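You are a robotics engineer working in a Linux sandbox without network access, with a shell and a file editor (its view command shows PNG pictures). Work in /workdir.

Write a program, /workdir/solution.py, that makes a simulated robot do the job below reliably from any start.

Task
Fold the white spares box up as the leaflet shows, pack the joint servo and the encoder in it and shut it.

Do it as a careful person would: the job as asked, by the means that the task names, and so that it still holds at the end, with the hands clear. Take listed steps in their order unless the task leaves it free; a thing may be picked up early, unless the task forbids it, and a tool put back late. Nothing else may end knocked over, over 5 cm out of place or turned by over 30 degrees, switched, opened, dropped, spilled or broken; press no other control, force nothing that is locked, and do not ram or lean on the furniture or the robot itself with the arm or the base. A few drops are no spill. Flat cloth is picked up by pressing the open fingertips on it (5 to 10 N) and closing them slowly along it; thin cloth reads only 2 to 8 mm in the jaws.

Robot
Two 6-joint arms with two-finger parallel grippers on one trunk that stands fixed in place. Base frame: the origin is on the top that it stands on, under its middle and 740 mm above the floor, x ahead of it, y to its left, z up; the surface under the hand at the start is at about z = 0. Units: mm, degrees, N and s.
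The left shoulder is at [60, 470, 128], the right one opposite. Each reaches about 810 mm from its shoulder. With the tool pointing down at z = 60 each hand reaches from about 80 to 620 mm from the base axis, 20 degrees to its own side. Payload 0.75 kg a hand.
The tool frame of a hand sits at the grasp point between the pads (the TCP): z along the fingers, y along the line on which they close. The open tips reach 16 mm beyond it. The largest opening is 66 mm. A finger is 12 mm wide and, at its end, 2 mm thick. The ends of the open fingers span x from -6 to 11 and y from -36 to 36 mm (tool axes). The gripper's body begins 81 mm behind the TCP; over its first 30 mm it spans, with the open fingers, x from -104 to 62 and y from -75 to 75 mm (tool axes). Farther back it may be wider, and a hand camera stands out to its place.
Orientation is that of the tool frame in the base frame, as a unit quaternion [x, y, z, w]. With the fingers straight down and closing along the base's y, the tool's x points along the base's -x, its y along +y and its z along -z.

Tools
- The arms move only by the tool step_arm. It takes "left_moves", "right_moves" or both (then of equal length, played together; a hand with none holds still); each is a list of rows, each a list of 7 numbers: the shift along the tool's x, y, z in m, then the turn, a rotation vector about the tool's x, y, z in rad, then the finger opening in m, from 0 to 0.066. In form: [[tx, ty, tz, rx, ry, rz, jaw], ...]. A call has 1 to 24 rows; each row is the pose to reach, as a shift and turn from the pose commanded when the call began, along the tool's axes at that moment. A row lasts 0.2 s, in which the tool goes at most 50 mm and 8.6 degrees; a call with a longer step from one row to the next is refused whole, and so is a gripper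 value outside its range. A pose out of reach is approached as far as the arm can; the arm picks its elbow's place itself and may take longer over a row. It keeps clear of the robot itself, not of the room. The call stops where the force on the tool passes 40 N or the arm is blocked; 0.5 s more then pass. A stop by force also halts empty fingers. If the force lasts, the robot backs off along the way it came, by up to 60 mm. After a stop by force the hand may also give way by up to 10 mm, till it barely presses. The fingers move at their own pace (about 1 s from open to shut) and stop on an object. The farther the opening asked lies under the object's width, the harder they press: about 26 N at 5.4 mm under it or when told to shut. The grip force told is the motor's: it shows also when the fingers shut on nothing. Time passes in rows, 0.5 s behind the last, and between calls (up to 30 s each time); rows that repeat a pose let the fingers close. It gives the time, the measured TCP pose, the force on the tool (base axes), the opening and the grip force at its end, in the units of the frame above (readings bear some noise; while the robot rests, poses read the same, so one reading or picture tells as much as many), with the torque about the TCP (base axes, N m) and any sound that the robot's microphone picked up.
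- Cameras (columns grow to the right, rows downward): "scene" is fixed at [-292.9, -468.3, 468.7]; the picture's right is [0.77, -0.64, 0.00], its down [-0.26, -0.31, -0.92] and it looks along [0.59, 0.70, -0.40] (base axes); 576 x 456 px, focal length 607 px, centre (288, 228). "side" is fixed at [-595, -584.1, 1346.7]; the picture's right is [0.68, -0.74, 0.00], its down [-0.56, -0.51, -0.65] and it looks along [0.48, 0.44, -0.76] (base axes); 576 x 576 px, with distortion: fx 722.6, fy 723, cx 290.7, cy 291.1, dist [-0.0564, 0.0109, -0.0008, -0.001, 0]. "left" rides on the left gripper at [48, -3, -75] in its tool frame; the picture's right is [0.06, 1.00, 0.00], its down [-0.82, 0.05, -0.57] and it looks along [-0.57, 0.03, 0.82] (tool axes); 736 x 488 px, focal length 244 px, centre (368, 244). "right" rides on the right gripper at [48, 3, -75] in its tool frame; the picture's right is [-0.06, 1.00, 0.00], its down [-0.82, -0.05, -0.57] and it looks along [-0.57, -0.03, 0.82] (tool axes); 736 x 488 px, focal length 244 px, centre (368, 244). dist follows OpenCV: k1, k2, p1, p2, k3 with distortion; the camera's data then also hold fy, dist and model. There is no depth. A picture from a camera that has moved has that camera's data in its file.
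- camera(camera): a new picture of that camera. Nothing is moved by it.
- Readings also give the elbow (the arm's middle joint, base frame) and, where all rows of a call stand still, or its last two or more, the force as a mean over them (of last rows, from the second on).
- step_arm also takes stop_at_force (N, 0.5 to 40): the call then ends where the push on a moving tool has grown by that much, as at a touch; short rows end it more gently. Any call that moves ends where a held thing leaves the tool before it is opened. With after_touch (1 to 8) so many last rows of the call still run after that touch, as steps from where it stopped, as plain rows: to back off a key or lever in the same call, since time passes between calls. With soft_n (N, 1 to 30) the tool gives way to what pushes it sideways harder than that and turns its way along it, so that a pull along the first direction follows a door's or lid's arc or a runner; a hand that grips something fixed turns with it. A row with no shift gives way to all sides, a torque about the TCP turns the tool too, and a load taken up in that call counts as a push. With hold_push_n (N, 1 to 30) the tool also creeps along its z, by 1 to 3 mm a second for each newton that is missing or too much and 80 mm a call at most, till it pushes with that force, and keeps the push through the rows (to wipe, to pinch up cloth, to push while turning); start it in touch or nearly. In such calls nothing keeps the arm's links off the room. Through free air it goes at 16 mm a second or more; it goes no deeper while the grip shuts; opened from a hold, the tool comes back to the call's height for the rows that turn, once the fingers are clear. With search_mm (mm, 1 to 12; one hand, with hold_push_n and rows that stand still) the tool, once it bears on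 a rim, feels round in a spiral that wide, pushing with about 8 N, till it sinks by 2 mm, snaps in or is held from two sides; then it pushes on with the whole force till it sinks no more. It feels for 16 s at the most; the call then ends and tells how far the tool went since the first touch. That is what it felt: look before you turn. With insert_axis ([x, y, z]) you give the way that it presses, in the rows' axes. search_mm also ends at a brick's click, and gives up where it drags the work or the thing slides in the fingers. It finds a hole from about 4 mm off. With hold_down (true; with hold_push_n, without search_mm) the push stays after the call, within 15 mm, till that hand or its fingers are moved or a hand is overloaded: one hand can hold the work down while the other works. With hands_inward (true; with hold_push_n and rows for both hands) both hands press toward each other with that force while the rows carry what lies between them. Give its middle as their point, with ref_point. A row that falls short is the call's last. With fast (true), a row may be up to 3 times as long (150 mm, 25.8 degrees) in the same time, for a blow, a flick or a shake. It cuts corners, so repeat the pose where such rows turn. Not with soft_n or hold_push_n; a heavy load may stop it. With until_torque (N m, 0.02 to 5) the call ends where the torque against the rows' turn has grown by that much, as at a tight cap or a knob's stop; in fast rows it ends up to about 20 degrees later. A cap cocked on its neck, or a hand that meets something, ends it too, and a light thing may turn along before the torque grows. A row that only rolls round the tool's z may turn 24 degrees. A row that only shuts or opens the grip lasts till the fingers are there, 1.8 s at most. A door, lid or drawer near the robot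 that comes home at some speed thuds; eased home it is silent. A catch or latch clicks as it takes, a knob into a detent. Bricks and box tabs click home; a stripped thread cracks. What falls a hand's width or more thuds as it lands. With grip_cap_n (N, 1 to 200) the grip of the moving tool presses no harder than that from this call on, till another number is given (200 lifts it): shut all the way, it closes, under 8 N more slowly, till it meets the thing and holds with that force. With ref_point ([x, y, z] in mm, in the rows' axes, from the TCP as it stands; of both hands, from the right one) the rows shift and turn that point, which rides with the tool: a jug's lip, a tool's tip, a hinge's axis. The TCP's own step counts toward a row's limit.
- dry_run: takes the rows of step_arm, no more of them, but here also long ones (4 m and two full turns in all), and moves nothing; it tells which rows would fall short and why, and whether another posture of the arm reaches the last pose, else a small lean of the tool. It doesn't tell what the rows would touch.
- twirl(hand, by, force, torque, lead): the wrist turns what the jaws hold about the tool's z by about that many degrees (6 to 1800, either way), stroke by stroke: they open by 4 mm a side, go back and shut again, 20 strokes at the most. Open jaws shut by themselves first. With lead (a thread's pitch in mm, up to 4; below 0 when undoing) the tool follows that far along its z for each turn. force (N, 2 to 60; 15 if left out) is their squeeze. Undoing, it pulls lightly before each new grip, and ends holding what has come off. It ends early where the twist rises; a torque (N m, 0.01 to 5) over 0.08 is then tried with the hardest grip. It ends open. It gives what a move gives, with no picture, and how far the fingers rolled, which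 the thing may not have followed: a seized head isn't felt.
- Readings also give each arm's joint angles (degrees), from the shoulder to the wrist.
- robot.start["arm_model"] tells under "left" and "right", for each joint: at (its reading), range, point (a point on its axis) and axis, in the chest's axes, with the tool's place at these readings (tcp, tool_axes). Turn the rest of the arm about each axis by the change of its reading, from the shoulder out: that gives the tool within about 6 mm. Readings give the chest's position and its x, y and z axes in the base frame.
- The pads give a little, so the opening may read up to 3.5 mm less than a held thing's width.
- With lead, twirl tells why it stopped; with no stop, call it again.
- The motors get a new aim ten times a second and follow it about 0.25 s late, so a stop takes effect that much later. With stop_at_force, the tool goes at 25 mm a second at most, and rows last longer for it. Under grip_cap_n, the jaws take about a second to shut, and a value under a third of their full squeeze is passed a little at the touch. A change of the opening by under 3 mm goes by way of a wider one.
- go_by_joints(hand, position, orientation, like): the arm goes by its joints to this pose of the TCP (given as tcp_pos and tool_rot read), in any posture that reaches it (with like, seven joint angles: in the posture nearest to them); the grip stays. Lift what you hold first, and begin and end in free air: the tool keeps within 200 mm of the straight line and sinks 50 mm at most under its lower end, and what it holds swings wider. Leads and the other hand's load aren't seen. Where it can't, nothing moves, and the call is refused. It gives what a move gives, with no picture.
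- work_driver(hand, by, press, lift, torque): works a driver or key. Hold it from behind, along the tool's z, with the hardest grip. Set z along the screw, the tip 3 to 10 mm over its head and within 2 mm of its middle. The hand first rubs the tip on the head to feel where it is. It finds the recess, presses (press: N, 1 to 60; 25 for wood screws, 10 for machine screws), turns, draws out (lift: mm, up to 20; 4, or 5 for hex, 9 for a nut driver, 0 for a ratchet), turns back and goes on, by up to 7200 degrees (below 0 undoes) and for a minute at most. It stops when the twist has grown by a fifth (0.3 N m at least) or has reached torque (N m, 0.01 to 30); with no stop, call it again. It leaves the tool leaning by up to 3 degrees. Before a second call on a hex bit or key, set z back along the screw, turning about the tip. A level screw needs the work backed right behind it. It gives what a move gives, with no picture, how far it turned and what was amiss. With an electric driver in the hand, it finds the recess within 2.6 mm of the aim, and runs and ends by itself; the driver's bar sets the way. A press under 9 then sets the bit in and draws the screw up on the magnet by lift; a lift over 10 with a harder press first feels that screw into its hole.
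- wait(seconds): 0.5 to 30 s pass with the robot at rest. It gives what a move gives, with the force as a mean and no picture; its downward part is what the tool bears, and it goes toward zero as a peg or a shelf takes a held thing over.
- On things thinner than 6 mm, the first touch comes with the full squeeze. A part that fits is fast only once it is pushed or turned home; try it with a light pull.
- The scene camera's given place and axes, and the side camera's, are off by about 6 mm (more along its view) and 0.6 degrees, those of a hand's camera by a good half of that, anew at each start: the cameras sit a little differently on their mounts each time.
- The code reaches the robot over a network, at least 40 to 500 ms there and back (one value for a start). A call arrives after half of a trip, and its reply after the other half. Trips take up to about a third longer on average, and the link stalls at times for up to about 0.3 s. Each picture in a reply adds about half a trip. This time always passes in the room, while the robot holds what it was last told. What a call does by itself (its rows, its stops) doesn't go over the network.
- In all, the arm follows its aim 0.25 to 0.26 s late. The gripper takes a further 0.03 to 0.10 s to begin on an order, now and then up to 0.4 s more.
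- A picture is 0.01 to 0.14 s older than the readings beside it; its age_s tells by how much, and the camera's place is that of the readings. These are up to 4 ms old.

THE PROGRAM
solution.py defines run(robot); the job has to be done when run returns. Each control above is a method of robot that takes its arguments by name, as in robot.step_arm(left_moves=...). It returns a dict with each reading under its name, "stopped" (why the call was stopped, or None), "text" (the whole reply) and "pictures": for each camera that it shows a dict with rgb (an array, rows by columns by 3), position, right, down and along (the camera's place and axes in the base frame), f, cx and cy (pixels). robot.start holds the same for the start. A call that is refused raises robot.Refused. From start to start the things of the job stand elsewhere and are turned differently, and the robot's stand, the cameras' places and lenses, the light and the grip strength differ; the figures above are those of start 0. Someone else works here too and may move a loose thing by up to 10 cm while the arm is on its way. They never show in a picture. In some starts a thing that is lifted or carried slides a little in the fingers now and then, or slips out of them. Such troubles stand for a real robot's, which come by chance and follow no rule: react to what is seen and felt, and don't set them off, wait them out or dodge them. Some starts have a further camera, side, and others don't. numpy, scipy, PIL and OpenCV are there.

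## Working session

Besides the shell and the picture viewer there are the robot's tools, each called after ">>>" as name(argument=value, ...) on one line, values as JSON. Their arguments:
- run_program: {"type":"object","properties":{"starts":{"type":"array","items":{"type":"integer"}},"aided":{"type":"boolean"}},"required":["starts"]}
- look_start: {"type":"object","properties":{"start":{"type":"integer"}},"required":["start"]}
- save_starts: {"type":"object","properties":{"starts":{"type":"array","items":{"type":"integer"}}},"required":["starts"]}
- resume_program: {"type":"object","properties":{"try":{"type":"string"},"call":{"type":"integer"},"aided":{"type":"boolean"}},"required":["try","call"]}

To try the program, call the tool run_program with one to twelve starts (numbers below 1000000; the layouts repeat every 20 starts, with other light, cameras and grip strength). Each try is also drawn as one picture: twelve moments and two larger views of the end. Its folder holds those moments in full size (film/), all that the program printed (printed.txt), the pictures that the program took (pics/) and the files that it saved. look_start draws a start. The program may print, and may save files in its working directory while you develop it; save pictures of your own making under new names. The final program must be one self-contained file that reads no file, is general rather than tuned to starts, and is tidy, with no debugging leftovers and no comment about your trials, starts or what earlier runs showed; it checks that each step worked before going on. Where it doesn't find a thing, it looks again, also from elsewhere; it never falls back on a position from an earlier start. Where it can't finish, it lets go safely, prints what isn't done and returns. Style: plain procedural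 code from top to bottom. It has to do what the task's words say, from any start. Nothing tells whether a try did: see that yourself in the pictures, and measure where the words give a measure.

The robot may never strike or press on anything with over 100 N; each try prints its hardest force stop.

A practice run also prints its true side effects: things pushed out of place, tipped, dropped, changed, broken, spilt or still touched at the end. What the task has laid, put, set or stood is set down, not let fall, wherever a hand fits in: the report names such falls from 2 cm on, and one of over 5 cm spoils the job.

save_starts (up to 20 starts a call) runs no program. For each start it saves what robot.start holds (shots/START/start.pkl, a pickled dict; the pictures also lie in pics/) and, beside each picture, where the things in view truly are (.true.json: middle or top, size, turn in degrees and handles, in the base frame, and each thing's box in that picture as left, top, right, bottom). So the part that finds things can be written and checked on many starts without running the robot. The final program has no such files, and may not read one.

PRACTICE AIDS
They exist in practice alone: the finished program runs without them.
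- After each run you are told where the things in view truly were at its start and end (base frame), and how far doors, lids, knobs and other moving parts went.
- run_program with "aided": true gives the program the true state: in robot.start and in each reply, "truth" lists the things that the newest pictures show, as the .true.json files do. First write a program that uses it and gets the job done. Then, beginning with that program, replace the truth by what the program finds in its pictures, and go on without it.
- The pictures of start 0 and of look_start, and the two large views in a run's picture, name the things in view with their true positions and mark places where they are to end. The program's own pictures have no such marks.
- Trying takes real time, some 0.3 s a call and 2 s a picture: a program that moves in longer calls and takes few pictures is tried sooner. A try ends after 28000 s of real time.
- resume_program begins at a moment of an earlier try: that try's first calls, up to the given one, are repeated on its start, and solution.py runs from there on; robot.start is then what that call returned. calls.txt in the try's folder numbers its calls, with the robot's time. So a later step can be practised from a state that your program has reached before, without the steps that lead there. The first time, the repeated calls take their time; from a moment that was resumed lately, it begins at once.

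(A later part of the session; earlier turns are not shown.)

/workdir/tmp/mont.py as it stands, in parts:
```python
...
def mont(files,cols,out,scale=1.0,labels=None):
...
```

>>> run_program(starts=[300,302,304,307,310,314,319])

```text
start 300: the program ran to its end; ended at 979 s after 390 calls; force stops 0; side effects: none; picture: runs/064_start300/film.png
truly, at the start (base frame, mm): white spares box middle [194.0, 117.0, 2.0], turned 29.0 degrees; joint servo middle [184.0, -83.0, 10.0], turned 142.0 degrees; white spares box inside top [193.0, 118.0, 3.0], turned 29.0 degrees; encoder middle [410.0, -79.0, 10.0], turned -112.0 degrees; white spares box inner wall middle [274.0, -24.0, 2.0], turned to 0.0 degrees (shut 90.0, open 0.0); yellow patch lead middle [352.0, -241.0, 3.0]; white spares box wall top middle [260.0, 0.0, 2.0], turned to -0.0 degrees (shut 90.0, open 0.0); leaflet middle [529.0, 259.0, 133.0], turned -94.0 degrees; red patch lead middle [267.0, -241.0, 3.0]; blue patch lead middle [437.0, -242.0, 3.0]; white spares box front wall middle [246.0, 24.0, 2.0], turned to -0.0 degrees (shut 90.0, open 0.0); white spares box right side middle [282.0, 166.0, 2.0], turned to -0.0 degrees (shut 90.0, open 0.0); white spares box right front ear middle [335.0, 73.0, 2.0], turned to -0.0 degrees (shut 90.0, open 0.0); white spares box right back ear middle [230.0, 258.0, 2.0], turned to 0.0 degrees (shut 90.0, open 0.0); white spares box left front ear middle [159.0, -27.0, 2.0], turned to -0.0 degrees (shut 90.0, open 0.0); yellow banana plug middle [332.0, -343.0, 6.0], turned -70.0 degrees
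truly, at the end (base frame, mm): white spares box middle [202.0, 29.0, 2.0], turned 3.0 degrees; joint servo middle [225.0, 33.0, 13.0], turned 93.0 degrees; white spares box inside top [202.0, 30.0, 3.0], turned 3.0 degrees; encoder middle [165.0, 28.0, 13.0], turned 93.0 degrees; white spares box wall top middle [206.0, -50.0, 51.0], turned to 83.8 degrees (shut 90.0, open 0.0); white spares box lid flap middle [206.0, -41.0, 33.0], turned to 87.8 degrees (shut 90.0, open 0.0); white spares box front wall middle [206.0, -53.0, 26.0], turned to 89.4 degrees (shut 90.0, open 0.0); white spares box inner wall middle [206.0, -46.0, 27.0], turned to 95.4 degrees (shut 90.0, open 0.0); white spares box right front ear middle [253.0, -47.0, 26.0], turned to 89.6 degrees (shut 90.0, open 0.0); white spares box left front ear middle [159.0, -52.0, 26.0], turned to 89.6 degrees (shut 90.0, open 0.0); white spares box back wall middle [197.0, 111.0, 26.0], turned to 87.3 degrees (shut 90.0, open 0.0); white spares box right back ear middle [246.0, 110.0, 26.0], turned to 89.4 degrees (shut 90.0, open 0.0); white spares box lid middle [201.0, 36.0, 52.0], turned to 91.7 degrees (shut 90.0, open 0.0); white spares box left back ear middle [148.0, 104.0, 26.0], turned to 89.4 degrees (shut 90.0, open 0.0); white spares box right lid wing middle [274.0, 36.0, 33.0], turned to 87.9 degrees (shut 90.0, open 0.0); white spares box right side middle [278.0, 33.0, 26.0], turned to 90.0 degrees (shut 90.0, open 0.0)
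truly, parts that move: white spares box inner wall turns from 90 (shut) to 0 (open) degrees: 0 at the start, 0 to 109.6 on the way, 95.4 at the end; white spares box wall top turns from 90 (shut) to 0 (open) degrees: -0 at the start, -0.7 to 97.1 on the way, 83.8 at the end; white spares box front wall turns from 90 (shut) to 0 (open) degrees: -0 at the start, -0.1 to 91.1 on the way, 89.4 at the end; white spares box right side turns from 90 (shut) to 0 (open) degrees: -0 at the start, -0 to 160.7 on the way, 90 at the end; white spares box right front ear turns from 90 (shut) to 0 (open) degrees: -0 at the start, -77.9 to 155.2 on the way, 89.6 at the end; white spares box right back ear turns from 90 (shut) to 0 (open) degrees: 0 at the start, -77.9 to 153 on the way, 89.4 at the end; white spares box left front ear turns from 90 (shut) to 0 (open) degrees: -0 at the start, -65.4 to 153.3 on the way, 89.6 at the end; white spares box right lid wing turns from 90 (shut) to 0 (open) degrees: 0 at the start, 0 to 150.1 on the way, 87.9 at the end
The box is folded, packed and shut.

start 302: the program ran to its end; ended at 1229 s after 479 calls; force stops 0; side effects: none; picture: runs/064_start302/film.png
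truly, at the start (base frame, mm): white spares box middle [135.0, 224.0, 2.0], turned 9.0 degrees; joint servo middle [98.0, -5.0, 10.0], turned 73.0 degrees; white spares box inside top [135.0, 226.0, 3.0], turned 9.0 degrees; encoder middle [264.0, -44.0, 10.0], turned 87.0 degrees; wiring chart middle [541.0, -497.0, 133.0], turned -90.0 degrees; signal trainer middle [282.0, -498.0, 33.0], turned -90.0 degrees; blue banana plug middle [407.0, -293.0, 6.0], turned -80.0 degrees; blue banana plug middle [367.0, -293.0, 6.0], turned -96.0 degrees; yellow banana plug middle [322.0, -293.0, 6.0], turned -93.0 degrees; yellow banana plug middle [282.0, -293.0, 6.0], turned -70.0 degrees; red banana plug middle [237.0, -293.0, 6.0], turned -100.0 degrees; white spares box right back ear middle [219.0, 344.0, 2.0], turned to 0.0 degrees (shut 90.0, open 0.0); red banana plug middle [197.0, -293.0, 6.0], turned -100.0 degrees; white spares box right side middle [235.0, 239.0, 2.0], turned to -0.0 degrees (shut 90.0, open 0.0); blue patch lead middle [387.0, -192.0, 3.0]; white spares box right lid wing middle [194.0, 446.0, 2.0], turned to 0.0 degrees (shut 90.0, open 0.0)
truly, at the end (base frame, mm): white spares box middle [202.0, 36.0, 2.0], turned 1.0 degrees; joint servo middle [225.0, 37.0, 13.0], turned 90.0 degrees; white spares box inside top [202.0, 38.0, 3.0], turned 1.0 degrees; encoder middle [167.0, 36.0, 13.0], turned 89.0 degrees; white spares box wall top middle [203.0, -42.0, 51.0], turned to 89.2 degrees (shut 90.0, open 0.0); white spares box lid flap middle [203.0, -34.0, 32.0], turned to 87.3 degrees (shut 90.0, open 0.0); white spares box front wall middle [203.0, -45.0, 26.0], turned to 89.4 degrees (shut 90.0, open 0.0); white spares box right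 front ear middle [250.0, -41.0, 26.0], turned to 89.6 degrees (shut 90.0, open 0.0); white spares box inner wall middle [203.0, -38.0, 26.0], turned to 89.9 degrees (shut 90.0, open 0.0); white spares box back wall middle [201.0, 119.0, 26.0], turned to 87.4 degrees (shut 90.0, open 0.0); white spares box left front ear middle [156.0, -43.0, 26.0], turned to 89.6 degrees (shut 90.0, open 0.0); white spares box right back ear middle [250.0, 116.0, 26.0], turned to 89.4 degrees (shut 90.0, open 0.0); white spares box lid middle [202.0, 44.0, 51.0], turned to 92.2 degrees (shut 90.0, open 0.0); white spares box left back ear middle [152.0, 114.0, 26.0], turned to 89.4 degrees (shut 90.0, open 0.0); red patch lead middle [217.0, -191.0, 3.0]; yellow patch lead middle [302.0, -191.0, 3.0]
truly, parts that move: white spares box right back ear turns from 90 (shut) to 0 (open) degrees: 0 at the start, -74.4 to 154.6 on the way, 89.4 at the end; white spares box right side turns from 90 (shut) to 0 (open) degrees: -0 at the start, -0 to 159.6 on the way, 90 at the end; white spares box right lid wing turns from 90 (shut) to 0 (open) degrees: 0 at the start, 0 to 150 on the way, 87.9 at the end; white spares box back wall turns from 90 (shut) to 0 (open) degrees: -0 at the start, -0.1 to 90.5 on the way, 87.4 at the end; white spares box right front ear turns from 90 (shut) to 0 (open) degrees: -0 at the start, -74.5 to 153.6 on the way, 89.6 at the end; white spares box left back ear turns from 90 (shut) to 0 (open) degrees: 0 at the start, -58.7 to 154.8 on the way, 89.4 at the end; white spares box lid turns from 90 (shut) to 0 (open) degrees: 0 at the start, -2.5 to 92.2 on the way, 92.2 at the end; white spares box left side turns from 90 (shut) to 0 (open) degrees: -0 at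 the start, -0 to 157 on the way, 90.1 at the end
The box is folded, packed and shut.

start 304: the program ran to its end; ended at 879 s after 365 calls; force stops 0; side effects: none; picture: runs/064_start304/film.png
truly, at the start (base frame, mm): white spares box middle [156.0, 104.0, 2.0], turned -10.0 degrees; joint servo middle [348.0, -130.0, 10.0], turned 48.0 degrees; white spares box inside top [156.0, 106.0, 3.0], turned -10.0 degrees; encoder middle [139.0, -138.0, 10.0], turned 114.0 degrees; leaflet middle [472.0, 151.0, 133.0], turned -93.0 degrees; white spares box right back ear middle [273.0, 192.0, 2.0], turned to 0.0 degrees (shut 90.0, open 0.0); white spares box right front ear middle [238.0, -19.0, 2.0], turned to -0.0 degrees (shut 90.0, open 0.0); white spares box right lid wing middle [281.0, 297.0, 2.0], turned to 0.0 degrees (shut 90.0, open 0.0); white spares box right side middle [256.0, 87.0, 2.0], turned to -0.0 degrees (shut 90.0, open 0.0); white spares box back wall middle [174.0, 209.0, 2.0], turned to -0.0 degrees (shut 90.0, open 0.0); white spares box lid middle [191.0, 309.0, 2.0], turned to 0.0 degrees (shut 90.0, open 0.0); white spares box inner wall middle [129.0, -55.0, 2.0], turned to 0.0 degrees (shut 90.0, open 0.0); white spares box wall top middle [134.0, -28.0, 2.0], turned to -0.0 degrees (shut 90.0, open 0.0); white spares box front wall middle [138.0, -1.0, 2.0], turned to -0.0 degrees (shut 90.0, open 0.0); yellow patch lead middle [302.0, -341.0, 3.0]; blue patch lead middle [387.0, -342.0, 3.0]
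truly, at the end (base frame, mm): white spares box middle [195.0, 40.0, 2.0], turned 0.0 degrees; joint servo middle [234.0, 41.0, 13.0], turned -90.0 degrees; white spares box inside top [195.0, 42.0, 3.0], turned 0.0 degrees; encoder middle [162.0, 42.0, 13.0], turned 90.0 degrees; white spares box wall top middle [195.0, -38.0, 51.0], turned to 83.5 degrees (shut 90.0, open 0.0); white spares box lid flap middle [195.0, -30.0, 31.0], turned to 87.1 degrees (shut 90.0, open 0.0); white spares box front wall middle [195.0, -42.0, 26.0], turned to 89.4 degrees (shut 90.0, open 0.0); white spares box right front ear middle [243.0, -38.0, 26.0], turned to 89.6 degrees (shut 90.0, open 0.0); white spares box inner wall middle [195.0, -35.0, 27.0], turned to 95.6 degrees (shut 90.0, open 0.0); white spares box back wall middle [195.0, 123.0, 26.0], turned to 87.4 degrees (shut 90.0, open 0.0); white spares box left front ear middle [148.0, -38.0, 26.0], turned to 89.6 degrees (shut 90.0, open 0.0); white spares box lid middle [195.0, 47.0, 51.0], turned to 92.5 degrees (shut 90.0, open 0.0); white spares box left back ear middle [146.0, 119.0, 26.0], turned to 89.4 degrees (shut 90.0, open 0.0); white spares box right lid wing middle [268.0, 44.0, 32.0], turned to 87.8 degrees (shut 90.0, open 0.0); white spares box right side middle [272.0, 40.0, 26.0], turned to 89.7 degrees (shut 90.0, open 0.0); white spares box left lid wing middle [123.0, 44.0, 32.0], turned to 87.8 degrees (shut 90.0, open 0.0)
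truly, parts that move: white spares box right back ear turns from 90 (shut) to 0 (open) degrees: 0 at the start, -73.9 to 154.1 on the way, 89.4 at the end; white spares box right front ear turns from 90 (shut) to 0 (open) degrees: -0 at the start, -73.9 to 153.8 on the way, 89.6 at the end; white spares box right lid wing turns from 90 (shut) to 0 (open) degrees: 0 at the start, 0 to 150.1 on the way, 87.8 at the end; white spares box right side turns from 90 (shut) to 0 (open) degrees: -0 at the start, -0 to 159.5 on the way, 89.7 at the end; white spares box back wall turns from 90 (shut) to 0 (open) degrees: -0 at the start, -0.1 to 90.5 on the way, 87.4 at the end; white spares box lid turns from 90 (shut) to 0 (open) degrees: 0 at the start, -1.8 to 92.5 on the way, 92.5 at the end; white spares box inner wall turns from 90 (shut) to 0 (open) degrees: 0 at the start, -0.1 to 109.5 on the way, 95.6 at the end; white spares box wall top turns from 90 (shut) to 0 (open) degrees: -0 at the start, -0.2 to 97.2 on the way, 83.5 at the end
The box is folded, packed and shut.

start 307: the program ran to its end; ended at 878 s after 358 calls; force stops 0; side effects: none; picture: runs/064_start307/film.png
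truly, at the start (base frame, mm): white spares box middle [90.0, 154.0, 2.0], turned -4.0 degrees; joint servo middle [249.0, -96.0, 10.0], turned -87.0 degrees; white spares box inside top [90.0, 156.0, 3.0], turned -4.0 degrees; encoder middle [396.0, -39.0, 10.0], turned 108.0 degrees; leaflet middle [501.0, 251.0, 133.0], turned -88.0 degrees; white spares box right front ear middle [184.0, 41.0, 2.0], turned to -0.0 degrees (shut 90.0, open 0.0); white spares box right side middle [191.0, 148.0, 2.0], turned to -0.0 degrees (shut 90.0, open 0.0); white spares box inner wall middle [80.0, -7.0, 2.0], turned to 0.0 degrees (shut 90.0, open 0.0); white spares box wall top middle [81.0, 20.0, 2.0], turned to -0.0 degrees (shut 90.0, open 0.0); white spares box front wall middle [83.0, 48.0, 2.0], turned to -0.0 degrees (shut 90.0, open 0.0); white spares box right lid wing middle [194.0, 358.0, 2.0], turned to 0.0 degrees (shut 90.0, open 0.0); white spares box right back ear middle [198.0, 253.0, 2.0], turned to 0.0 degrees (shut 90.0, open 0.0); yellow patch lead middle [302.0, -241.0, 3.0]; red patch lead middle [217.0, -241.0, 3.0]; blue patch lead middle [387.0, -242.0, 3.0]; white spares box lid middle [103.0, 361.0, 2.0], turned to 0.0 degrees (shut 90.0, open 0.0)
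truly, at the end (base frame, mm): white spares box middle [205.0, 37.0, 2.0], turned 1.0 degrees; joint servo middle [241.0, 40.0, 13.0], turned -89.0 degrees; white spares box inside top [205.0, 39.0, 3.0], turned 1.0 degrees; encoder middle [173.0, 40.0, 13.0], turned -89.0 degrees; white spares box wall top middle [207.0, -42.0, 51.0], turned to 91.0 degrees (shut 90.0, open 0.0); white spares box lid flap middle [207.0, -33.0, 32.0], turned to 87.5 degrees (shut 90.0, open 0.0); white spares box front wall middle [207.0, -45.0, 26.0], turned to 89.4 degrees (shut 90.0, open 0.0); white spares box right front ear middle [254.0, -40.0, 26.0], turned to 89.6 degrees (shut 90.0, open 0.0); white spares box inner wall middle [207.0, -38.0, 26.0], turned to 88.1 degrees (shut 90.0, open 0.0); white spares box left front ear middle [159.0, -43.0, 26.0], turned to 89.6 degrees (shut 90.0, open 0.0); white spares box back wall middle [203.0, 120.0, 26.0], turned to 87.3 degrees (shut 90.0, open 0.0); white spares box right back ear middle [252.0, 117.0, 26.0], turned to 89.4 degrees (shut 90.0, open 0.0); white spares box lid middle [205.0, 44.0, 51.0], turned to 92.0 degrees (shut 90.0, open 0.0); white spares box left back ear middle [154.0, 114.0, 26.0], turned to 89.4 degrees (shut 90.0, open 0.0); white spares box right lid wing middle [277.0, 43.0, 33.0], turned to 87.8 degrees (shut 90.0, open 0.0); white spares box right side middle [281.0, 39.0, 26.0], turned to 89.5 degrees (shut 90.0, open 0.0)
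truly, parts that move: white spares box right front ear turns from 90 (shut) to 0 (open) degrees: -0 at the start, -76.5 to 153.9 on the way, 89.6 at the end; white spares box right side turns from 90 (shut) to 0 (open) degrees: -0 at the start, -0 to 160.3 on the way, 89.5 at the end; white spares box inner wall turns from 90 (shut) to 0 (open) degrees: 0 at the start, -0.1 to 109.2 on the way, 88.1 at the end; white spares box wall top turns from 90 (shut) to 0 (open) degrees: -0 at the start, -1.3 to 97.2 on the way, 91 at the end; white spares box front wall turns from 90 (shut) to 0 (open) degrees: -0 at the start, -0.1 to 91.1 on the way, 89.4 at the end; white spares box right lid wing turns from 90 (shut) to 0 (open) degrees: 0 at the start, 0 to 151.1 on the way, 87.8 at the end; white spares box right back ear turns from 90 (shut) to 0 (open) degrees: 0 at the start, -76.4 to 153.7 on the way, 89.4 at the end; white spares box lid turns from 90 (shut) to 0 (open) degrees: 0 at the start, -1.8 to 92 on the way, 92 at the end
The box is folded, packed and shut.

start 310: the program ran to its end; ended at 984 s after 381 calls; force stops 0; side effects: none; picture: runs/064_start310/film.png
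truly, at the start (base frame, mm): white spares box middle [199.0, 118.0, 2.0], turned 25.0 degrees; joint servo middle [125.0, -86.0, 10.0], turned 80.0 degrees; white spares box inside top [198.0, 119.0, 3.0], turned 25.0 degrees; encoder middle [305.0, -106.0, 10.0], turned 90.0 degrees; white spares box right side middle [290.0, 160.0, 2.0], turned to -0.0 degrees (shut 90.0, open 0.0); white spares box right front ear middle [335.0, 63.0, 2.0], turned to -0.0 degrees (shut 90.0, open 0.0); white spares box right back ear middle [246.0, 256.0, 2.0], turned to 0.0 degrees (shut 90.0, open 0.0); white spares box inner wall middle [267.0, -29.0, 2.0], turned to 0.0 degrees (shut 90.0, open 0.0); white spares box wall top middle [255.0, -4.0, 2.0], turned to -0.0 degrees (shut 90.0, open 0.0); leaflet middle [575.0, 34.0, 133.0], turned -85.0 degrees; white spares box front wall middle [243.0, 21.0, 2.0], turned to -0.0 degrees (shut 90.0, open 0.0); red patch lead middle [317.0, -291.0, 3.0]; yellow patch lead middle [402.0, -291.0, 3.0]; white spares box back wall middle [154.0, 214.0, 2.0], turned to -0.0 degrees (shut 90.0, open 0.0); white spares box left front ear middle [152.0, -22.0, 2.0], turned to -0.0 degrees (shut 90.0, open 0.0); white spares box right lid wing middle [193.0, 347.0, 2.0], turned to 0.0 degrees (shut 90.0, open 0.0)
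truly, at the end (base frame, mm): white spares box middle [212.0, 37.0, 2.0], turned 5.0 degrees; joint servo middle [237.0, 42.0, 13.0], turned 94.0 degrees; white spares box inside top [212.0, 39.0, 3.0], turned 5.0 degrees; encoder middle [183.0, 38.0, 13.0], turned -85.0 degrees; white spares box wall top middle [218.0, -41.0, 51.0], turned to 82.1 degrees (shut 90.0, open 0.0); white spares box lid flap middle [218.0, -33.0, 30.0], turned to 86.9 degrees (shut 90.0, open 0.0); white spares box front wall middle [219.0, -44.0, 26.0], turned to 89.5 degrees (shut 90.0, open 0.0); white spares box inner wall middle [218.0, -37.0, 27.0], turned to 97.0 degrees (shut 90.0, open 0.0); white spares box right front ear middle [266.0, -37.0, 26.0], turned to 89.6 degrees (shut 90.0, open 0.0); white spares box back wall middle [205.0, 120.0, 26.0], turned to 87.4 degrees (shut 90.0, open 0.0); white spares box right back ear middle [254.0, 119.0, 26.0], turned to 89.4 degrees (shut 90.0, open 0.0); white spares box left front ear middle [171.0, -45.0, 26.0], turned to 89.6 degrees (shut 90.0, open 0.0); white spares box left back ear middle [157.0, 111.0, 26.0], turned to 89.4 degrees (shut 90.0, open 0.0); white spares box lid middle [211.0, 44.0, 50.0], turned to 92.7 degrees (shut 90.0, open 0.0); white spares box right lid wing middle [284.0, 47.0, 31.0], turned to 87.9 degrees (shut 90.0, open 0.0); white spares box right side middle [288.0, 44.0, 26.0], turned to 90.0 degrees (shut 90.0, open 0.0)
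truly, parts that move: white spares box right side turns from 90 (shut) to 0 (open) degrees: -0 at the start, -0 to 159.8 on the way, 90 at the end; white spares box right front ear turns from 90 (shut) to 0 (open) degrees: -0 at the start, -74.8 to 155 on the way, 89.6 at the end; white spares box right back ear turns from 90 (shut) to 0 (open) degrees: 0 at the start, -74.8 to 153.6 on the way, 89.4 at the end; white spares box inner wall turns from 90 (shut) to 0 (open) degrees: 0 at the start, 0 to 108.8 on the way, 97 at the end; white spares box wall top turns from 90 (shut) to 0 (open) degrees: -0 at the start, -0.9 to 97.1 on the way, 82.1 at the end; white spares box front wall turns from 90 (shut) to 0 (open) degrees: -0 at the start, -0.1 to 91.3 on the way, 89.5 at the end; white spares box back wall turns from 90 (shut) to 0 (open) degrees: -0 at the start, -0.1 to 90.5 on the way, 87.4 at the end; white spares box left front ear turns from 90 (shut) to 0 (open) degrees: -0 at the start, -66.7 to 152.7 on the way, 89.6 at the end
The box is folded, packed and shut.

start 314: the program ran to its end; ended at 941 s after 356 calls; force stops 0; side effects: none; picture: runs/064_start314/film.png
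truly, at the start (base frame, mm): white spares box middle [201.0, -20.0, 2.0], turned 35.0 degrees; joint servo middle [212.0, -210.0, 10.0], turned 42.0 degrees; white spares box inside top [200.0, -19.0, 3.0], turned 35.0 degrees; encoder middle [411.0, -173.0, 10.0], turned 141.0 degrees; white spares box right side middle [284.0, 39.0, 2.0], turned to -0.0 degrees (shut 90.0, open 0.0); white spares box right front ear middle [346.0, -49.0, 2.0], turned to -0.0 degrees (shut 90.0, open 0.0); white spares box front wall middle [263.0, -107.0, 2.0], turned to -0.0 degrees (shut 90.0, open 0.0); white spares box right back ear middle [222.0, 125.0, 2.0], turned to 0.0 degrees (shut 90.0, open 0.0); red patch lead middle [317.0, -341.0, 3.0]; white spares box wall top middle [279.0, -129.0, 2.0], turned to -0.0 degrees (shut 90.0, open 0.0); yellow patch lead middle [402.0, -341.0, 3.0]; white spares box inner wall middle [295.0, -152.0, 2.0], turned to 0.0 degrees (shut 90.0, open 0.0); red banana plug middle [337.0, -443.0, 6.0], turned -100.0 degrees; red banana plug middle [297.0, -443.0, 6.0], turned -100.0 degrees; yellow banana plug middle [382.0, -443.0, 6.0], turned -70.0 degrees; white spares box back wall middle [140.0, 67.0, 2.0], turned to -0.0 degrees (shut 90.0, open 0.0)
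truly, at the end (base frame, mm): white spares box middle [214.0, 30.0, 2.0], turned 6.0 degrees; joint servo middle [239.0, 35.0, 13.0], turned 97.0 degrees; white spares box inside top [214.0, 31.0, 3.0], turned 6.0 degrees; encoder middle [180.0, 30.0, 13.0], turned 70.0 degrees; white spares box wall top middle [223.0, -48.0, 51.0], turned to 89.9 degrees (shut 90.0, open 0.0); white spares box lid flap middle [222.0, -40.0, 31.0], turned to 87.0 degrees (shut 90.0, open 0.0); white spares box front wall middle [223.0, -52.0, 26.0], turned to 89.4 degrees (shut 90.0, open 0.0); white spares box inner wall middle [222.0, -44.0, 26.0], turned to 89.3 degrees (shut 90.0, open 0.0); white spares box right front ear middle [270.0, -43.0, 26.0], turned to 89.6 degrees (shut 90.0, open 0.0); white spares box back wall middle [205.0, 112.0, 26.0], turned to 87.4 degrees (shut 90.0, open 0.0); white spares box left front ear middle [176.0, -53.0, 26.0], turned to 89.6 degrees (shut 90.0, open 0.0); white spares box right back ear middle [254.0, 113.0, 26.0], turned to 89.4 degrees (shut 90.0, open 0.0); white spares box left back ear middle [157.0, 102.0, 26.0], turned to 89.5 degrees (shut 90.0, open 0.0); white spares box lid middle [213.0, 37.0, 51.0], turned to 92.6 degrees (shut 90.0, open 0.0); white spares box right lid wing middle [286.0, 42.0, 32.0], turned to 87.9 degrees (shut 90.0, open 0.0); white spares box right side middle [290.0, 38.0, 26.0], turned to 90.2 degrees (shut 90.0, open 0.0)
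truly, parts that move: white spares box right side turns from 90 (shut) to 0 (open) degrees: -0 at the start, -0 to 160.6 on the way, 90.2 at the end; white spares box right front ear turns from 90 (shut) to 0 (open) degrees: -0 at the start, -77.4 to 153.9 on the way, 89.6 at the end; white spares box front wall turns from 90 (shut) to 0 (open) degrees: -0 at the start, -0.1 to 91.3 on the way, 89.4 at the end; white spares box right back ear turns from 90 (shut) to 0 (open) degrees: 0 at the start, -77.4 to 155 on the way, 89.4 at the end; white spares box wall top turns from 90 (shut) to 0 (open) degrees: -0 at the start, -0 to 97.5 on the way, 89.9 at the end; white spares box inner wall turns from 90 (shut) to 0 (open) degrees: 0 at the start, 0 to 109.3 on the way, 89.3 at the end; white spares box back wall turns from 90 (shut) to 0 (open) degrees: -0 at the start, -0.2 to 90.5 on the way, 87.4 at the end; white spares box right lid wing turns from 90 (shut) to 0 (open) degrees: 0 at the start, 0 to 149.2 on the way, 87.9 at the end
The box is folded, packed and shut.

start 319: the program ran to its end; ended at 933 s after 359 calls; force stops 0; side effects: none; picture: runs/064_start319/film.png
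truly, at the start (base frame, mm): white spares box middle [176.0, 86.0, 2.0], turned -39.0 degrees; joint servo middle [149.0, -111.0, 10.0], turned -98.0 degrees; white spares box inside top [177.0, 88.0, 3.0], turned -39.0 degrees; encoder middle [417.0, -134.0, 10.0], turned -10.0 degrees; white spares box right side middle [254.0, 23.0, 2.0], turned to -0.0 degrees (shut 90.0, open 0.0); white spares box right front ear middle [186.0, -61.0, 2.0], turned to -0.0 degrees (shut 90.0, open 0.0); yellow patch lead middle [352.0, -291.0, 3.0]; leaflet middle [522.0, 184.0, 133.0], turned -91.0 degrees; white spares box right lid wing middle [379.0, 192.0, 2.0], turned to 0.0 degrees (shut 90.0, open 0.0); white spares box lid middle [307.0, 247.0, 2.0], turned to 0.0 degrees (shut 90.0, open 0.0); white spares box back wall middle [243.0, 169.0, 2.0], turned to -0.0 degrees (shut 90.0, open 0.0); white spares box right back ear middle [321.0, 105.0, 2.0], turned to 0.0 degrees (shut 90.0, open 0.0); red patch lead middle [267.0, -291.0, 3.0]; blue patch lead middle [437.0, -292.0, 3.0]; white spares box left lid wing middle [238.0, 307.0, 2.0], turned to 0.0 degrees (shut 90.0, open 0.0); white spares box lid flap middle [367.0, 322.0, 2.0], turned to 0.0 degrees (shut 90.0, open 0.0)
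truly, at the end (base frame, mm): white spares box middle [214.0, 36.0, 2.0], turned 2.0 degrees; joint servo middle [252.0, 40.0, 13.0], turned -88.0 degrees; white spares box inside top [214.0, 38.0, 3.0], turned 2.0 degrees; encoder middle [184.0, 36.0, 13.0], turned -88.0 degrees; white spares box wall top middle [217.0, -43.0, 51.0], turned to 86.1 degrees (shut 90.0, open 0.0); white spares box lid flap middle [217.0, -34.0, 33.0], turned to 87.8 degrees (shut 90.0, open 0.0); white spares box front wall middle [217.0, -46.0, 26.0], turned to 89.4 degrees (shut 90.0, open 0.0); white spares box right front ear middle [265.0, -41.0, 26.0], turned to 89.6 degrees (shut 90.0, open 0.0); white spares box inner wall middle [217.0, -39.0, 27.0], turned to 93.0 degrees (shut 90.0, open 0.0); white spares box back wall middle [211.0, 119.0, 26.0], turned to 87.3 degrees (shut 90.0, open 0.0); white spares box right back ear middle [260.0, 116.0, 26.0], turned to 89.4 degrees (shut 90.0, open 0.0); white spares box lid middle [214.0, 43.0, 52.0], turned to 91.6 degrees (shut 90.0, open 0.0); white spares box left back ear middle [162.0, 112.0, 26.0], turned to 89.4 degrees (shut 90.0, open 0.0); white spares box right lid wing middle [287.0, 42.0, 33.0], turned to 87.8 degrees (shut 90.0, open 0.0); white spares box right side middle [291.0, 39.0, 26.0], turned to 89.8 degrees (shut 90.0, open 0.0); white spares box left lid wing middle [141.0, 37.0, 33.0], turned to 87.9 degrees (shut 90.0, open 0.0)
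truly, parts that move: white spares box right side turns from 90 (shut) to 0 (open) degrees: -0 at the start, -0 to 159.9 on the way, 89.8 at the end; white spares box right front ear turns from 90 (shut) to 0 (open) degrees: -0 at the start, -75.1 to 153.5 on the way, 89.6 at the end; white spares box right lid wing turns from 90 (shut) to 0 (open) degrees: 0 at the start, -0.1 to 149.8 on the way, 87.8 at the end; white spares box lid turns from 90 (shut) to 0 (open) degrees: 0 at the start, -1.4 to 91.6 on the way, 91.6 at the end; white spares box back wall turns from 90 (shut) to 0 (open) degrees: -0 at the start, -0.1 to 90.5 on the way, 87.3 at the end; white spares box right back ear turns from 90 (shut) to 0 (open) degrees: 0 at the start, -75.1 to 153.3 on the way, 89.4 at the end; white spares box left lid wing turns from 90 (shut) to 0 (open) degrees: 0 at the start, 0 to 150.6 on the way, 87.9 at the end; white spares box lid flap turns from 90 (shut) to 0 (open) degrees: 0 at the start, -15.6 to 95.3 on the way, 87.8 at the end
The box is folded, packed and shut.
```

```bash
cd /workdir; for r in 100 101 102 103 105 111 114; do echo "== $r"; awk '/roll the front/{f=1} f' runs/062_start$r/log.txt | grep -E "pinched|pressed|heard|WT=|^==" | sed -E 's/ (l|r)\[[^]]*\] err\[[^]]*\]//g; s/look [0-9.]+ [0-9]+s \[[^]]*\] err\[[^]]*\]/look/' | cut -c1-110 | grep -v "^==" ; done
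```

```text
== 100
[203] lifted F[ 0. -6.  2.] w66.1 | IW=47 WT=13
[206] curled F[3. 5. 3.] w29.9 | IW=45 WT=11 FW=70
[211] roll 59 F[ 0. -5.  7.] w22.3 | WT=31 RFE=97 IW=44 LFE=97
[212] roll 52 F[-1. -2.  6.] w23.3 | RFE=92 WT=61 LFE=91
[213] roll 43 F[-3. -2.  3.] w23.4 | RFE=90 WT=92 FW=88 IW=41 LFE=90
[214] roll 27 F[1. 2. 1.] w27.7 | WT=97 IW=52
[218] pinched F[-0. -2. -0.] w8.0 | FW=90 IW=110 WT=70
   [221] heard click, click
[223] pressed F[ 1.  3. 26.] w0.1 | WT=91 IW=88
== 101
[230] lifted F[ 0. -6.  1.] w66.1 | box[204  41   3   0] IW=48 WT=13 FW=4
[233] curled F[1. 2. 2.] w30.0 | IW=46 WT=11 FW=70
[237] roll 64 F[-2. -8.  4.] w16.1 | WT=13 RFE=100 IW=38 FW=91 LFE=99
[238] roll 59 F[-3. -7.  5.] w21.9 | WT=40 RFE=105 IW=43 LFE=105
[239] roll 52 F[-0. -1.  6.] w22.4 | RFE=92 WT=69 LFE=90
[240] roll 43 F[-1. -3.  3.] w22.5 | WT=92 FW=88
[241] roll 27 F[-1. -0.  1.] w27.9 | RFE=90 WT=97 IW=51
[245] pinched F[-2. -5.  0.] w8.5 | FW=90 IW=110 WT=70
   [247] heard click, click
[250] pressed F[-2. -2. 19.] w0.0 | WT=92 IW=87
== 102
[220] lifted F[ -2. -11.   0.] w65.7 | IW=48 WT=12
[228] roll 59 F[ 1. -5.  7.] w22.7 | WT=32 RFE=101 IW=44 LFE=101
[229] roll 52 F[-1. -4.  6.] w22.9 | RFE=93 WT=65 LFE=93
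[230] roll 43 F[2. 5. 4.] w23.0 | RFE=90 WT=96 FW=88 IW=41 LFE=90
[235] pinched F[-2. -7. -0.] w8.4 | FW=90 IW=109 WT=71
   [238] heard click, click
[240] pressed F[ -3. -12.  20.] w0.0 | WT=83 IW=96
== 103
[230] lifted F[ -2. -13.   9.] w66.0 | IW=52 WT=7
[233] curled F[1. 0. 1.] w30.2 | IW=43 WT=9 FW=72
[237] roll 64 F[-1. -8.  4.] w16.2 | WT=11 RFE=94 IW=36 FW=91 LFE=94
[238] roll 59 F[ 0. -6.  7.] w22.4 | WT=31 RFE=99 IW=46 LFE=99
[239] roll 52 F[ 0. -1.  6.] w22.8 | RFE=91 WT=65 LFE=91
[240] roll 43 F[-0.  2.  7.] w22.8 | RFE=90 WT=88 FW=87
[241] roll 27 F[-1. -1. -0.] w27.5 | WT=97 FW=89 IW=55
[246] pinched F[ 1. -0. -8.] w8.5 | IW=109 WT=71
   [250] heard click, click
[251] pressed F[ 2.  5. 17.] w0.1 | WT=80 IW=98
== 105
[222] lifted F[ -2. -11.   8.] w66.1 | IW=49 WT=9
[225] curled F[1. 0. 2.] w29.9 | IW=45 WT=11 FW=69
[229] roll 64 F[ 2. -8.  4.] w16.4 | WT=8 IW=32 FW=91
[230] roll 59 F[ 1. -5.  6.] w22.2 | WT=31 RFE=97 IW=44 LFE=97
[231] roll 52 F[ 0. -0.  7.] w22.8 | RFE=91 WT=62 LFE=91
[232] roll 43 F[-1.  0.  3.] w23.4 | RFE=90 WT=92 FW=88 IW=42 LFE=90
[233] roll 27 F[-0.  0.  1.] w27.6 | WT=97 IW=54
[237] pinched F[1. 3. 4.] w14.3 | IW=98 FW=89 WT=74
[240] pinched F[-2.  0. -2.] w8.3 | box[210  42   0   0] IW=110 WT=70
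   [242] heard click, click
[245] pressed F[ 1.  1. 22.] w0.0 | WT=82 IW=97
[267] look WT84+4 IW96-4 LID-0-3 | box[211  40   1   0] WT=84 IW=96 BW=16
== 111
[194] lifted F[ 0. -5.  0.] w65.9 | box[202  41   5   0] IW=50 WT=13
[197] curled F[2. 5. 3.] w30.1 | IW=42 WT=10 FW=73
[201] roll 64 F[ -2. -10.   4.] w16.2 | WT=13 RFE=102 IW=35 FW=91 LFE=102
[202] roll 59 F[ 1. -6.  7.] w21.5 | WT=40 RFE=108 IW=39 LFE=108
[203] roll 52 F[ 0. -2.  5.] w22.1 | RFE=92 WT=70 LFE=92
[204] roll 43 F[-1.  0.  5.] w22.4 | RFE=90 WT=97 LFE=90
[209] pinched F[-4. -4.  0.] w8.3 | IW=109 WT=71
   [211] heard click, click
[214] pressed F[ 2.  2. 26.] w0.0 | WT=83 IW=96
== 114
[203] lifted F[ -1. -12.  14.] w66.0 | box[206  38   3   0] IW=58 WT=4
[206] curled F[-1. -5. -1.] w30.2 | IW=44 WT=8 FW=74
[210] roll 64 F[ -1. -12.   4.] w15.0 | WT=15 RFE=111 IW=39 FW=91 LFE=111
[211] roll 59 F[-1. -6.  4.] w22.6 | WT=42 RFE=109 IW=46 LFE=109
[212] roll 52 F[ 0. -1.  4.] w22.9 | RFE=91 WT=70 IW=48 LFE=91
[213] roll 43 F[0. 1. 5.] w23.0 | RFE=90 WT=90 FW=88
[214] roll 27 F[-3. -3. -2.] w27.7 | WT=97 IW=56
[218] pinched F[-3. -4. -2.] w8.7 | FW=90 IW=109 WT=71
   [220] heard click, click
[223] pressed F[ 2.  2. 26.] w0.0 | WT=95 IW=84
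[334] upright F[-0.  3.  1.] w61.7 F[ 2.  0. -2.] w0.0 | box[206  34   4   0] WT=93 IW=86 LID=50 BW=90 LBE=90
```

View /workdir/runs/064_start302/film.png

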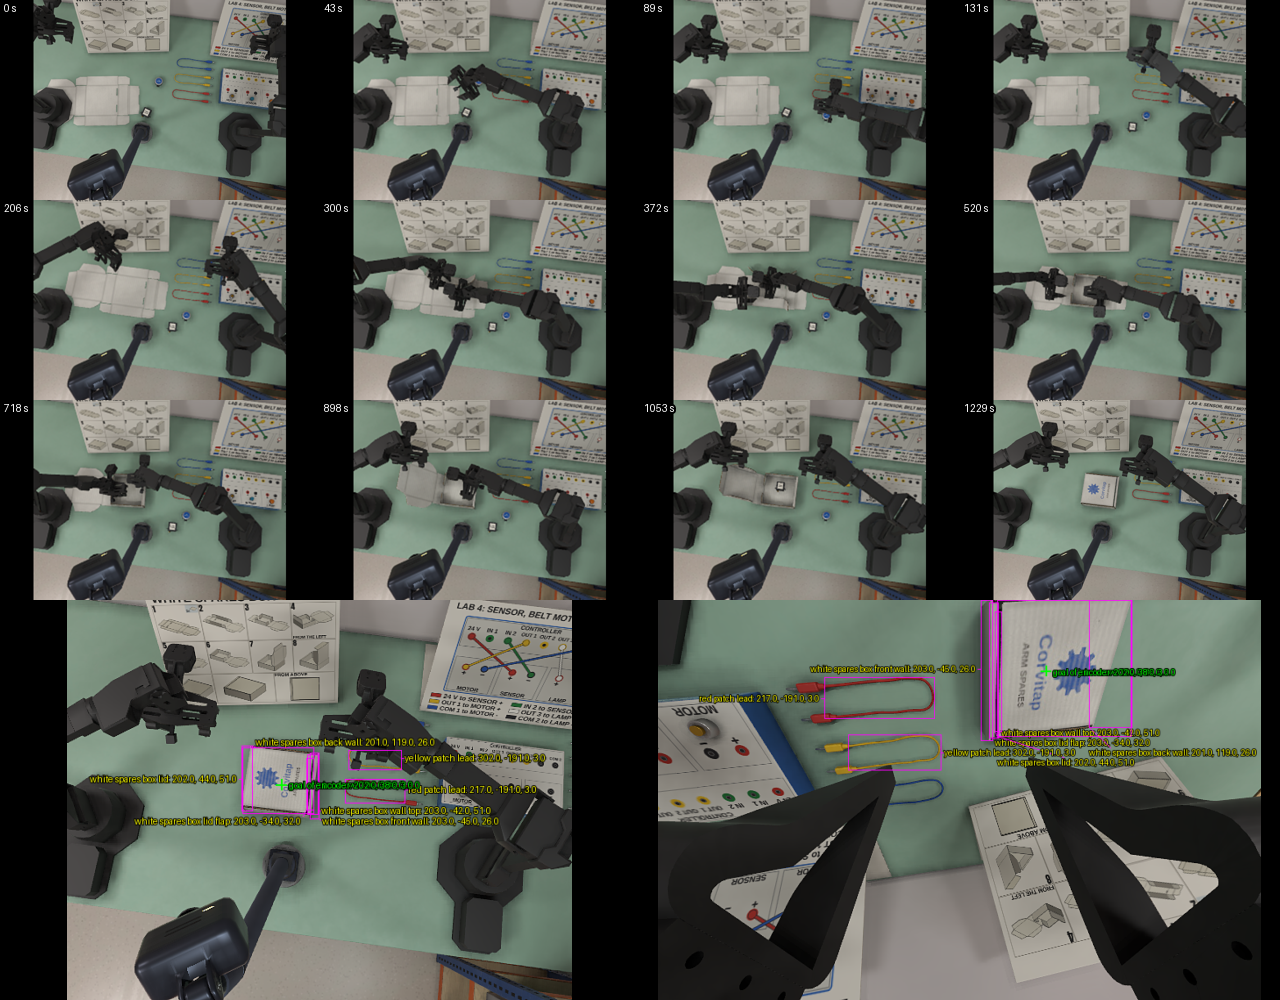

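```bash
cd /workdir; python - <<'EOF'
import glob
for s in (300,302,304,307,310,314,319):
    L=[l.split() for l in open(f'runs/064_start{s}/calls.txt')]
    o='';i=0;last=0
    while i<len(L):
        k=[l[3] for l in L[i:i+5]]
        if k==['camera','camera','step_arm','camera','camera']:
            t=float(L[i][1]);o+=f' L{t-last:.0f}';last=t;i+=5;continue
        o+={'camera':'c','wait':'w','go_by_joints':'g'}.get(L[i][3],'');i+=1
    print(s,o)
EOF
```

```text
300 ggccccccccccccccccc L98 L26ccccccc L63 L24cccccccccc L57w L61w L61ww L71ww L78 L82w L43w L47ww L75w L40cc L44c L41w L64
302 ggccccccccccccccccccccc L138 L28 L24cccccccccc L63w L64w L65ww L70ww L78gg L132 L115 L26w L36w L48ww L77w L41c L44c L41w L63w L71
304 ggccccccccccccccccccccc L130 L24cccccccccc L55w L59w L60ww L66ww L72 L78w L40w L45ww L73w L37c L39c L39w L58
307 ggccccccccccccccccc L91 L25 L22cccccccccc L56w L59w L59ww L68ww L75 L76w L41w L45ww L74w L37c L39c L49w L59
310 ggccccccccccccccccccccc L145 L26 L24cccccccccc L60w L63w L63ww L70ww L76gg L94w L43w L48ww L77w L42c L43c L41w L64
314 ggccccccccccccccccc L100 L27 L25cccccccccc L58w L62w L63ww L73ww L78 L84w L48w L48ww L78w L42c L43c L43w L64
319 ggccccccccccccccccc L100 L27 L24cccccccccc L59w L63w L62ww L70ww L75 L82w L43w L47ww L77w L41c L43cc L51w L63
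```

```bash
cd /workdir; ls runs/064_start302/pics/*.png | sed 's/.*\///' | tr '\n' ' ' | tail -c 900; echo; grep -n "camera" runs/064_start302/calls.txt | tail -46 | awk '{printf "%s:%s ", $1,$2}'; cat tmp/mont.py
```

```text
ght.png 142_left.png 143_right.png 145_left.png 146_right.png 170_left.png 171_right.png 173_left.png 174_right.png 197_left.png 198_right.png 200_left.png 201_right.png 223_left.png 224_right.png 226_left.png 227_right.png 249_left.png 250_right.png 252_left.png 253_right.png 312_left.png 313_right.png 315_left.png 316_right.png 364_left.png 365_right.png 367_left.png 368_right.png 374_left.png 375_right.png 377_left.png 378_right.png 387_left.png 388_right.png 390_left.png 391_right.png 402_left.png 403_right.png 405_left.png 406_right.png 426_left.png 427_right.png 429_left.png 430_right.png 441_left.png 442_right.png 444_left.png 445_right.png 449_right.png 459_left.png 460_right.png 463_left.png 464_right.png 468_right.png 478_left.png 479_right.png 481_left.png 482_right.png 504_left.png 505_right.png 507_left.png 508_right.png 530_left.png 531_right.png 533_left.png 534_right.png 
268:268:661.2 269:269:661.7 271:271:666.1 272:272:666.6 317:317:776.2 318:318:776.7 320:320:781.2 321:321:781.7 326:326:802.2 327:327:802.6 329:329:807.1 330:330:807.6 339:339:837.9 340:340:838.4 342:342:842.9 343:343:843.3 353:353:885.5 354:354:886.0 356:356:890.4 357:357:890.9 375:375:962.4 376:376:962.8 378:378:967.2 379:379:967.7 389:389:1003.4 390:390:1003.9 392:392:1008.3 393:393:1008.8 397:397:1021.3 407:407:1047.8 408:408:1048.2 410:410:1052.7 411:411:1053.2 415:415:1063.4 425:425:1089.1 426:426:1089.5 428:428:1093.9 429:429:1094.4 450:450:1152.4 451:451:1152.9 453:453:1157.3 454:454:1157.7 475:475:1223.7 476:476:1224.1 478:478:1228.6 479:479:1229.0 import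 sys,cv2,numpy as np
def mont(files,cols,out,scale=1.0,labels=None):
    ims=[cv2.imread(f) if isinstance(f,str) else f for f in files]
    ims=[cv2.resize(i,None,fx=scale,fy=scale,interpolation=cv2.INTER_AREA if scale<1 else cv2.INTER_CUBIC) for i in ims]
    h=max(i.shape[0] for i in ims);w=max(i.shape[1] for i in ims)
    rows=(len(ims)+cols-1)//cols
    M=np.zeros((rows*h,cols*w,3),np.uint8)
    for k,i in enumerate(ims):
        r,c=divmod(k,cols)
        M[r*h:r*h+i.shape[0],c*w:c*w+i.shape[1]]=i
        t=labels[k] if labels else (files[k].split('/')[-1] if isinstance(files[k],str) else str(k))
        cv2.putText(M,str(t),(c*w+3,r*h+14),0,0.5,(0,0,255),1)
    cv2.imwrite(out,M)
if __name__=='__main__':
    mont(sys.argv[4:],int(sys.argv[2]),sys.argv[1],float(sys.argv[3]))
```

```bash
cd /workdir; P=runs/064_start302/pics; python - <<'EOF'
import sys;sys.path.insert(0,'tmp')
from mont import *
P='runs/064_start302/pics/'
fs=['312_left','313_right','315_left','316_right','504_left','505_right','507_left','508_right','530_left','531_right','533_left','534_right']
ims=[cv2.imread(P+f+'.png')[0:300,190:560] for f in fs]
mont(ims,4,'tmp/m.png',1.0,fs)
EOF
```

```text
(no output)
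```

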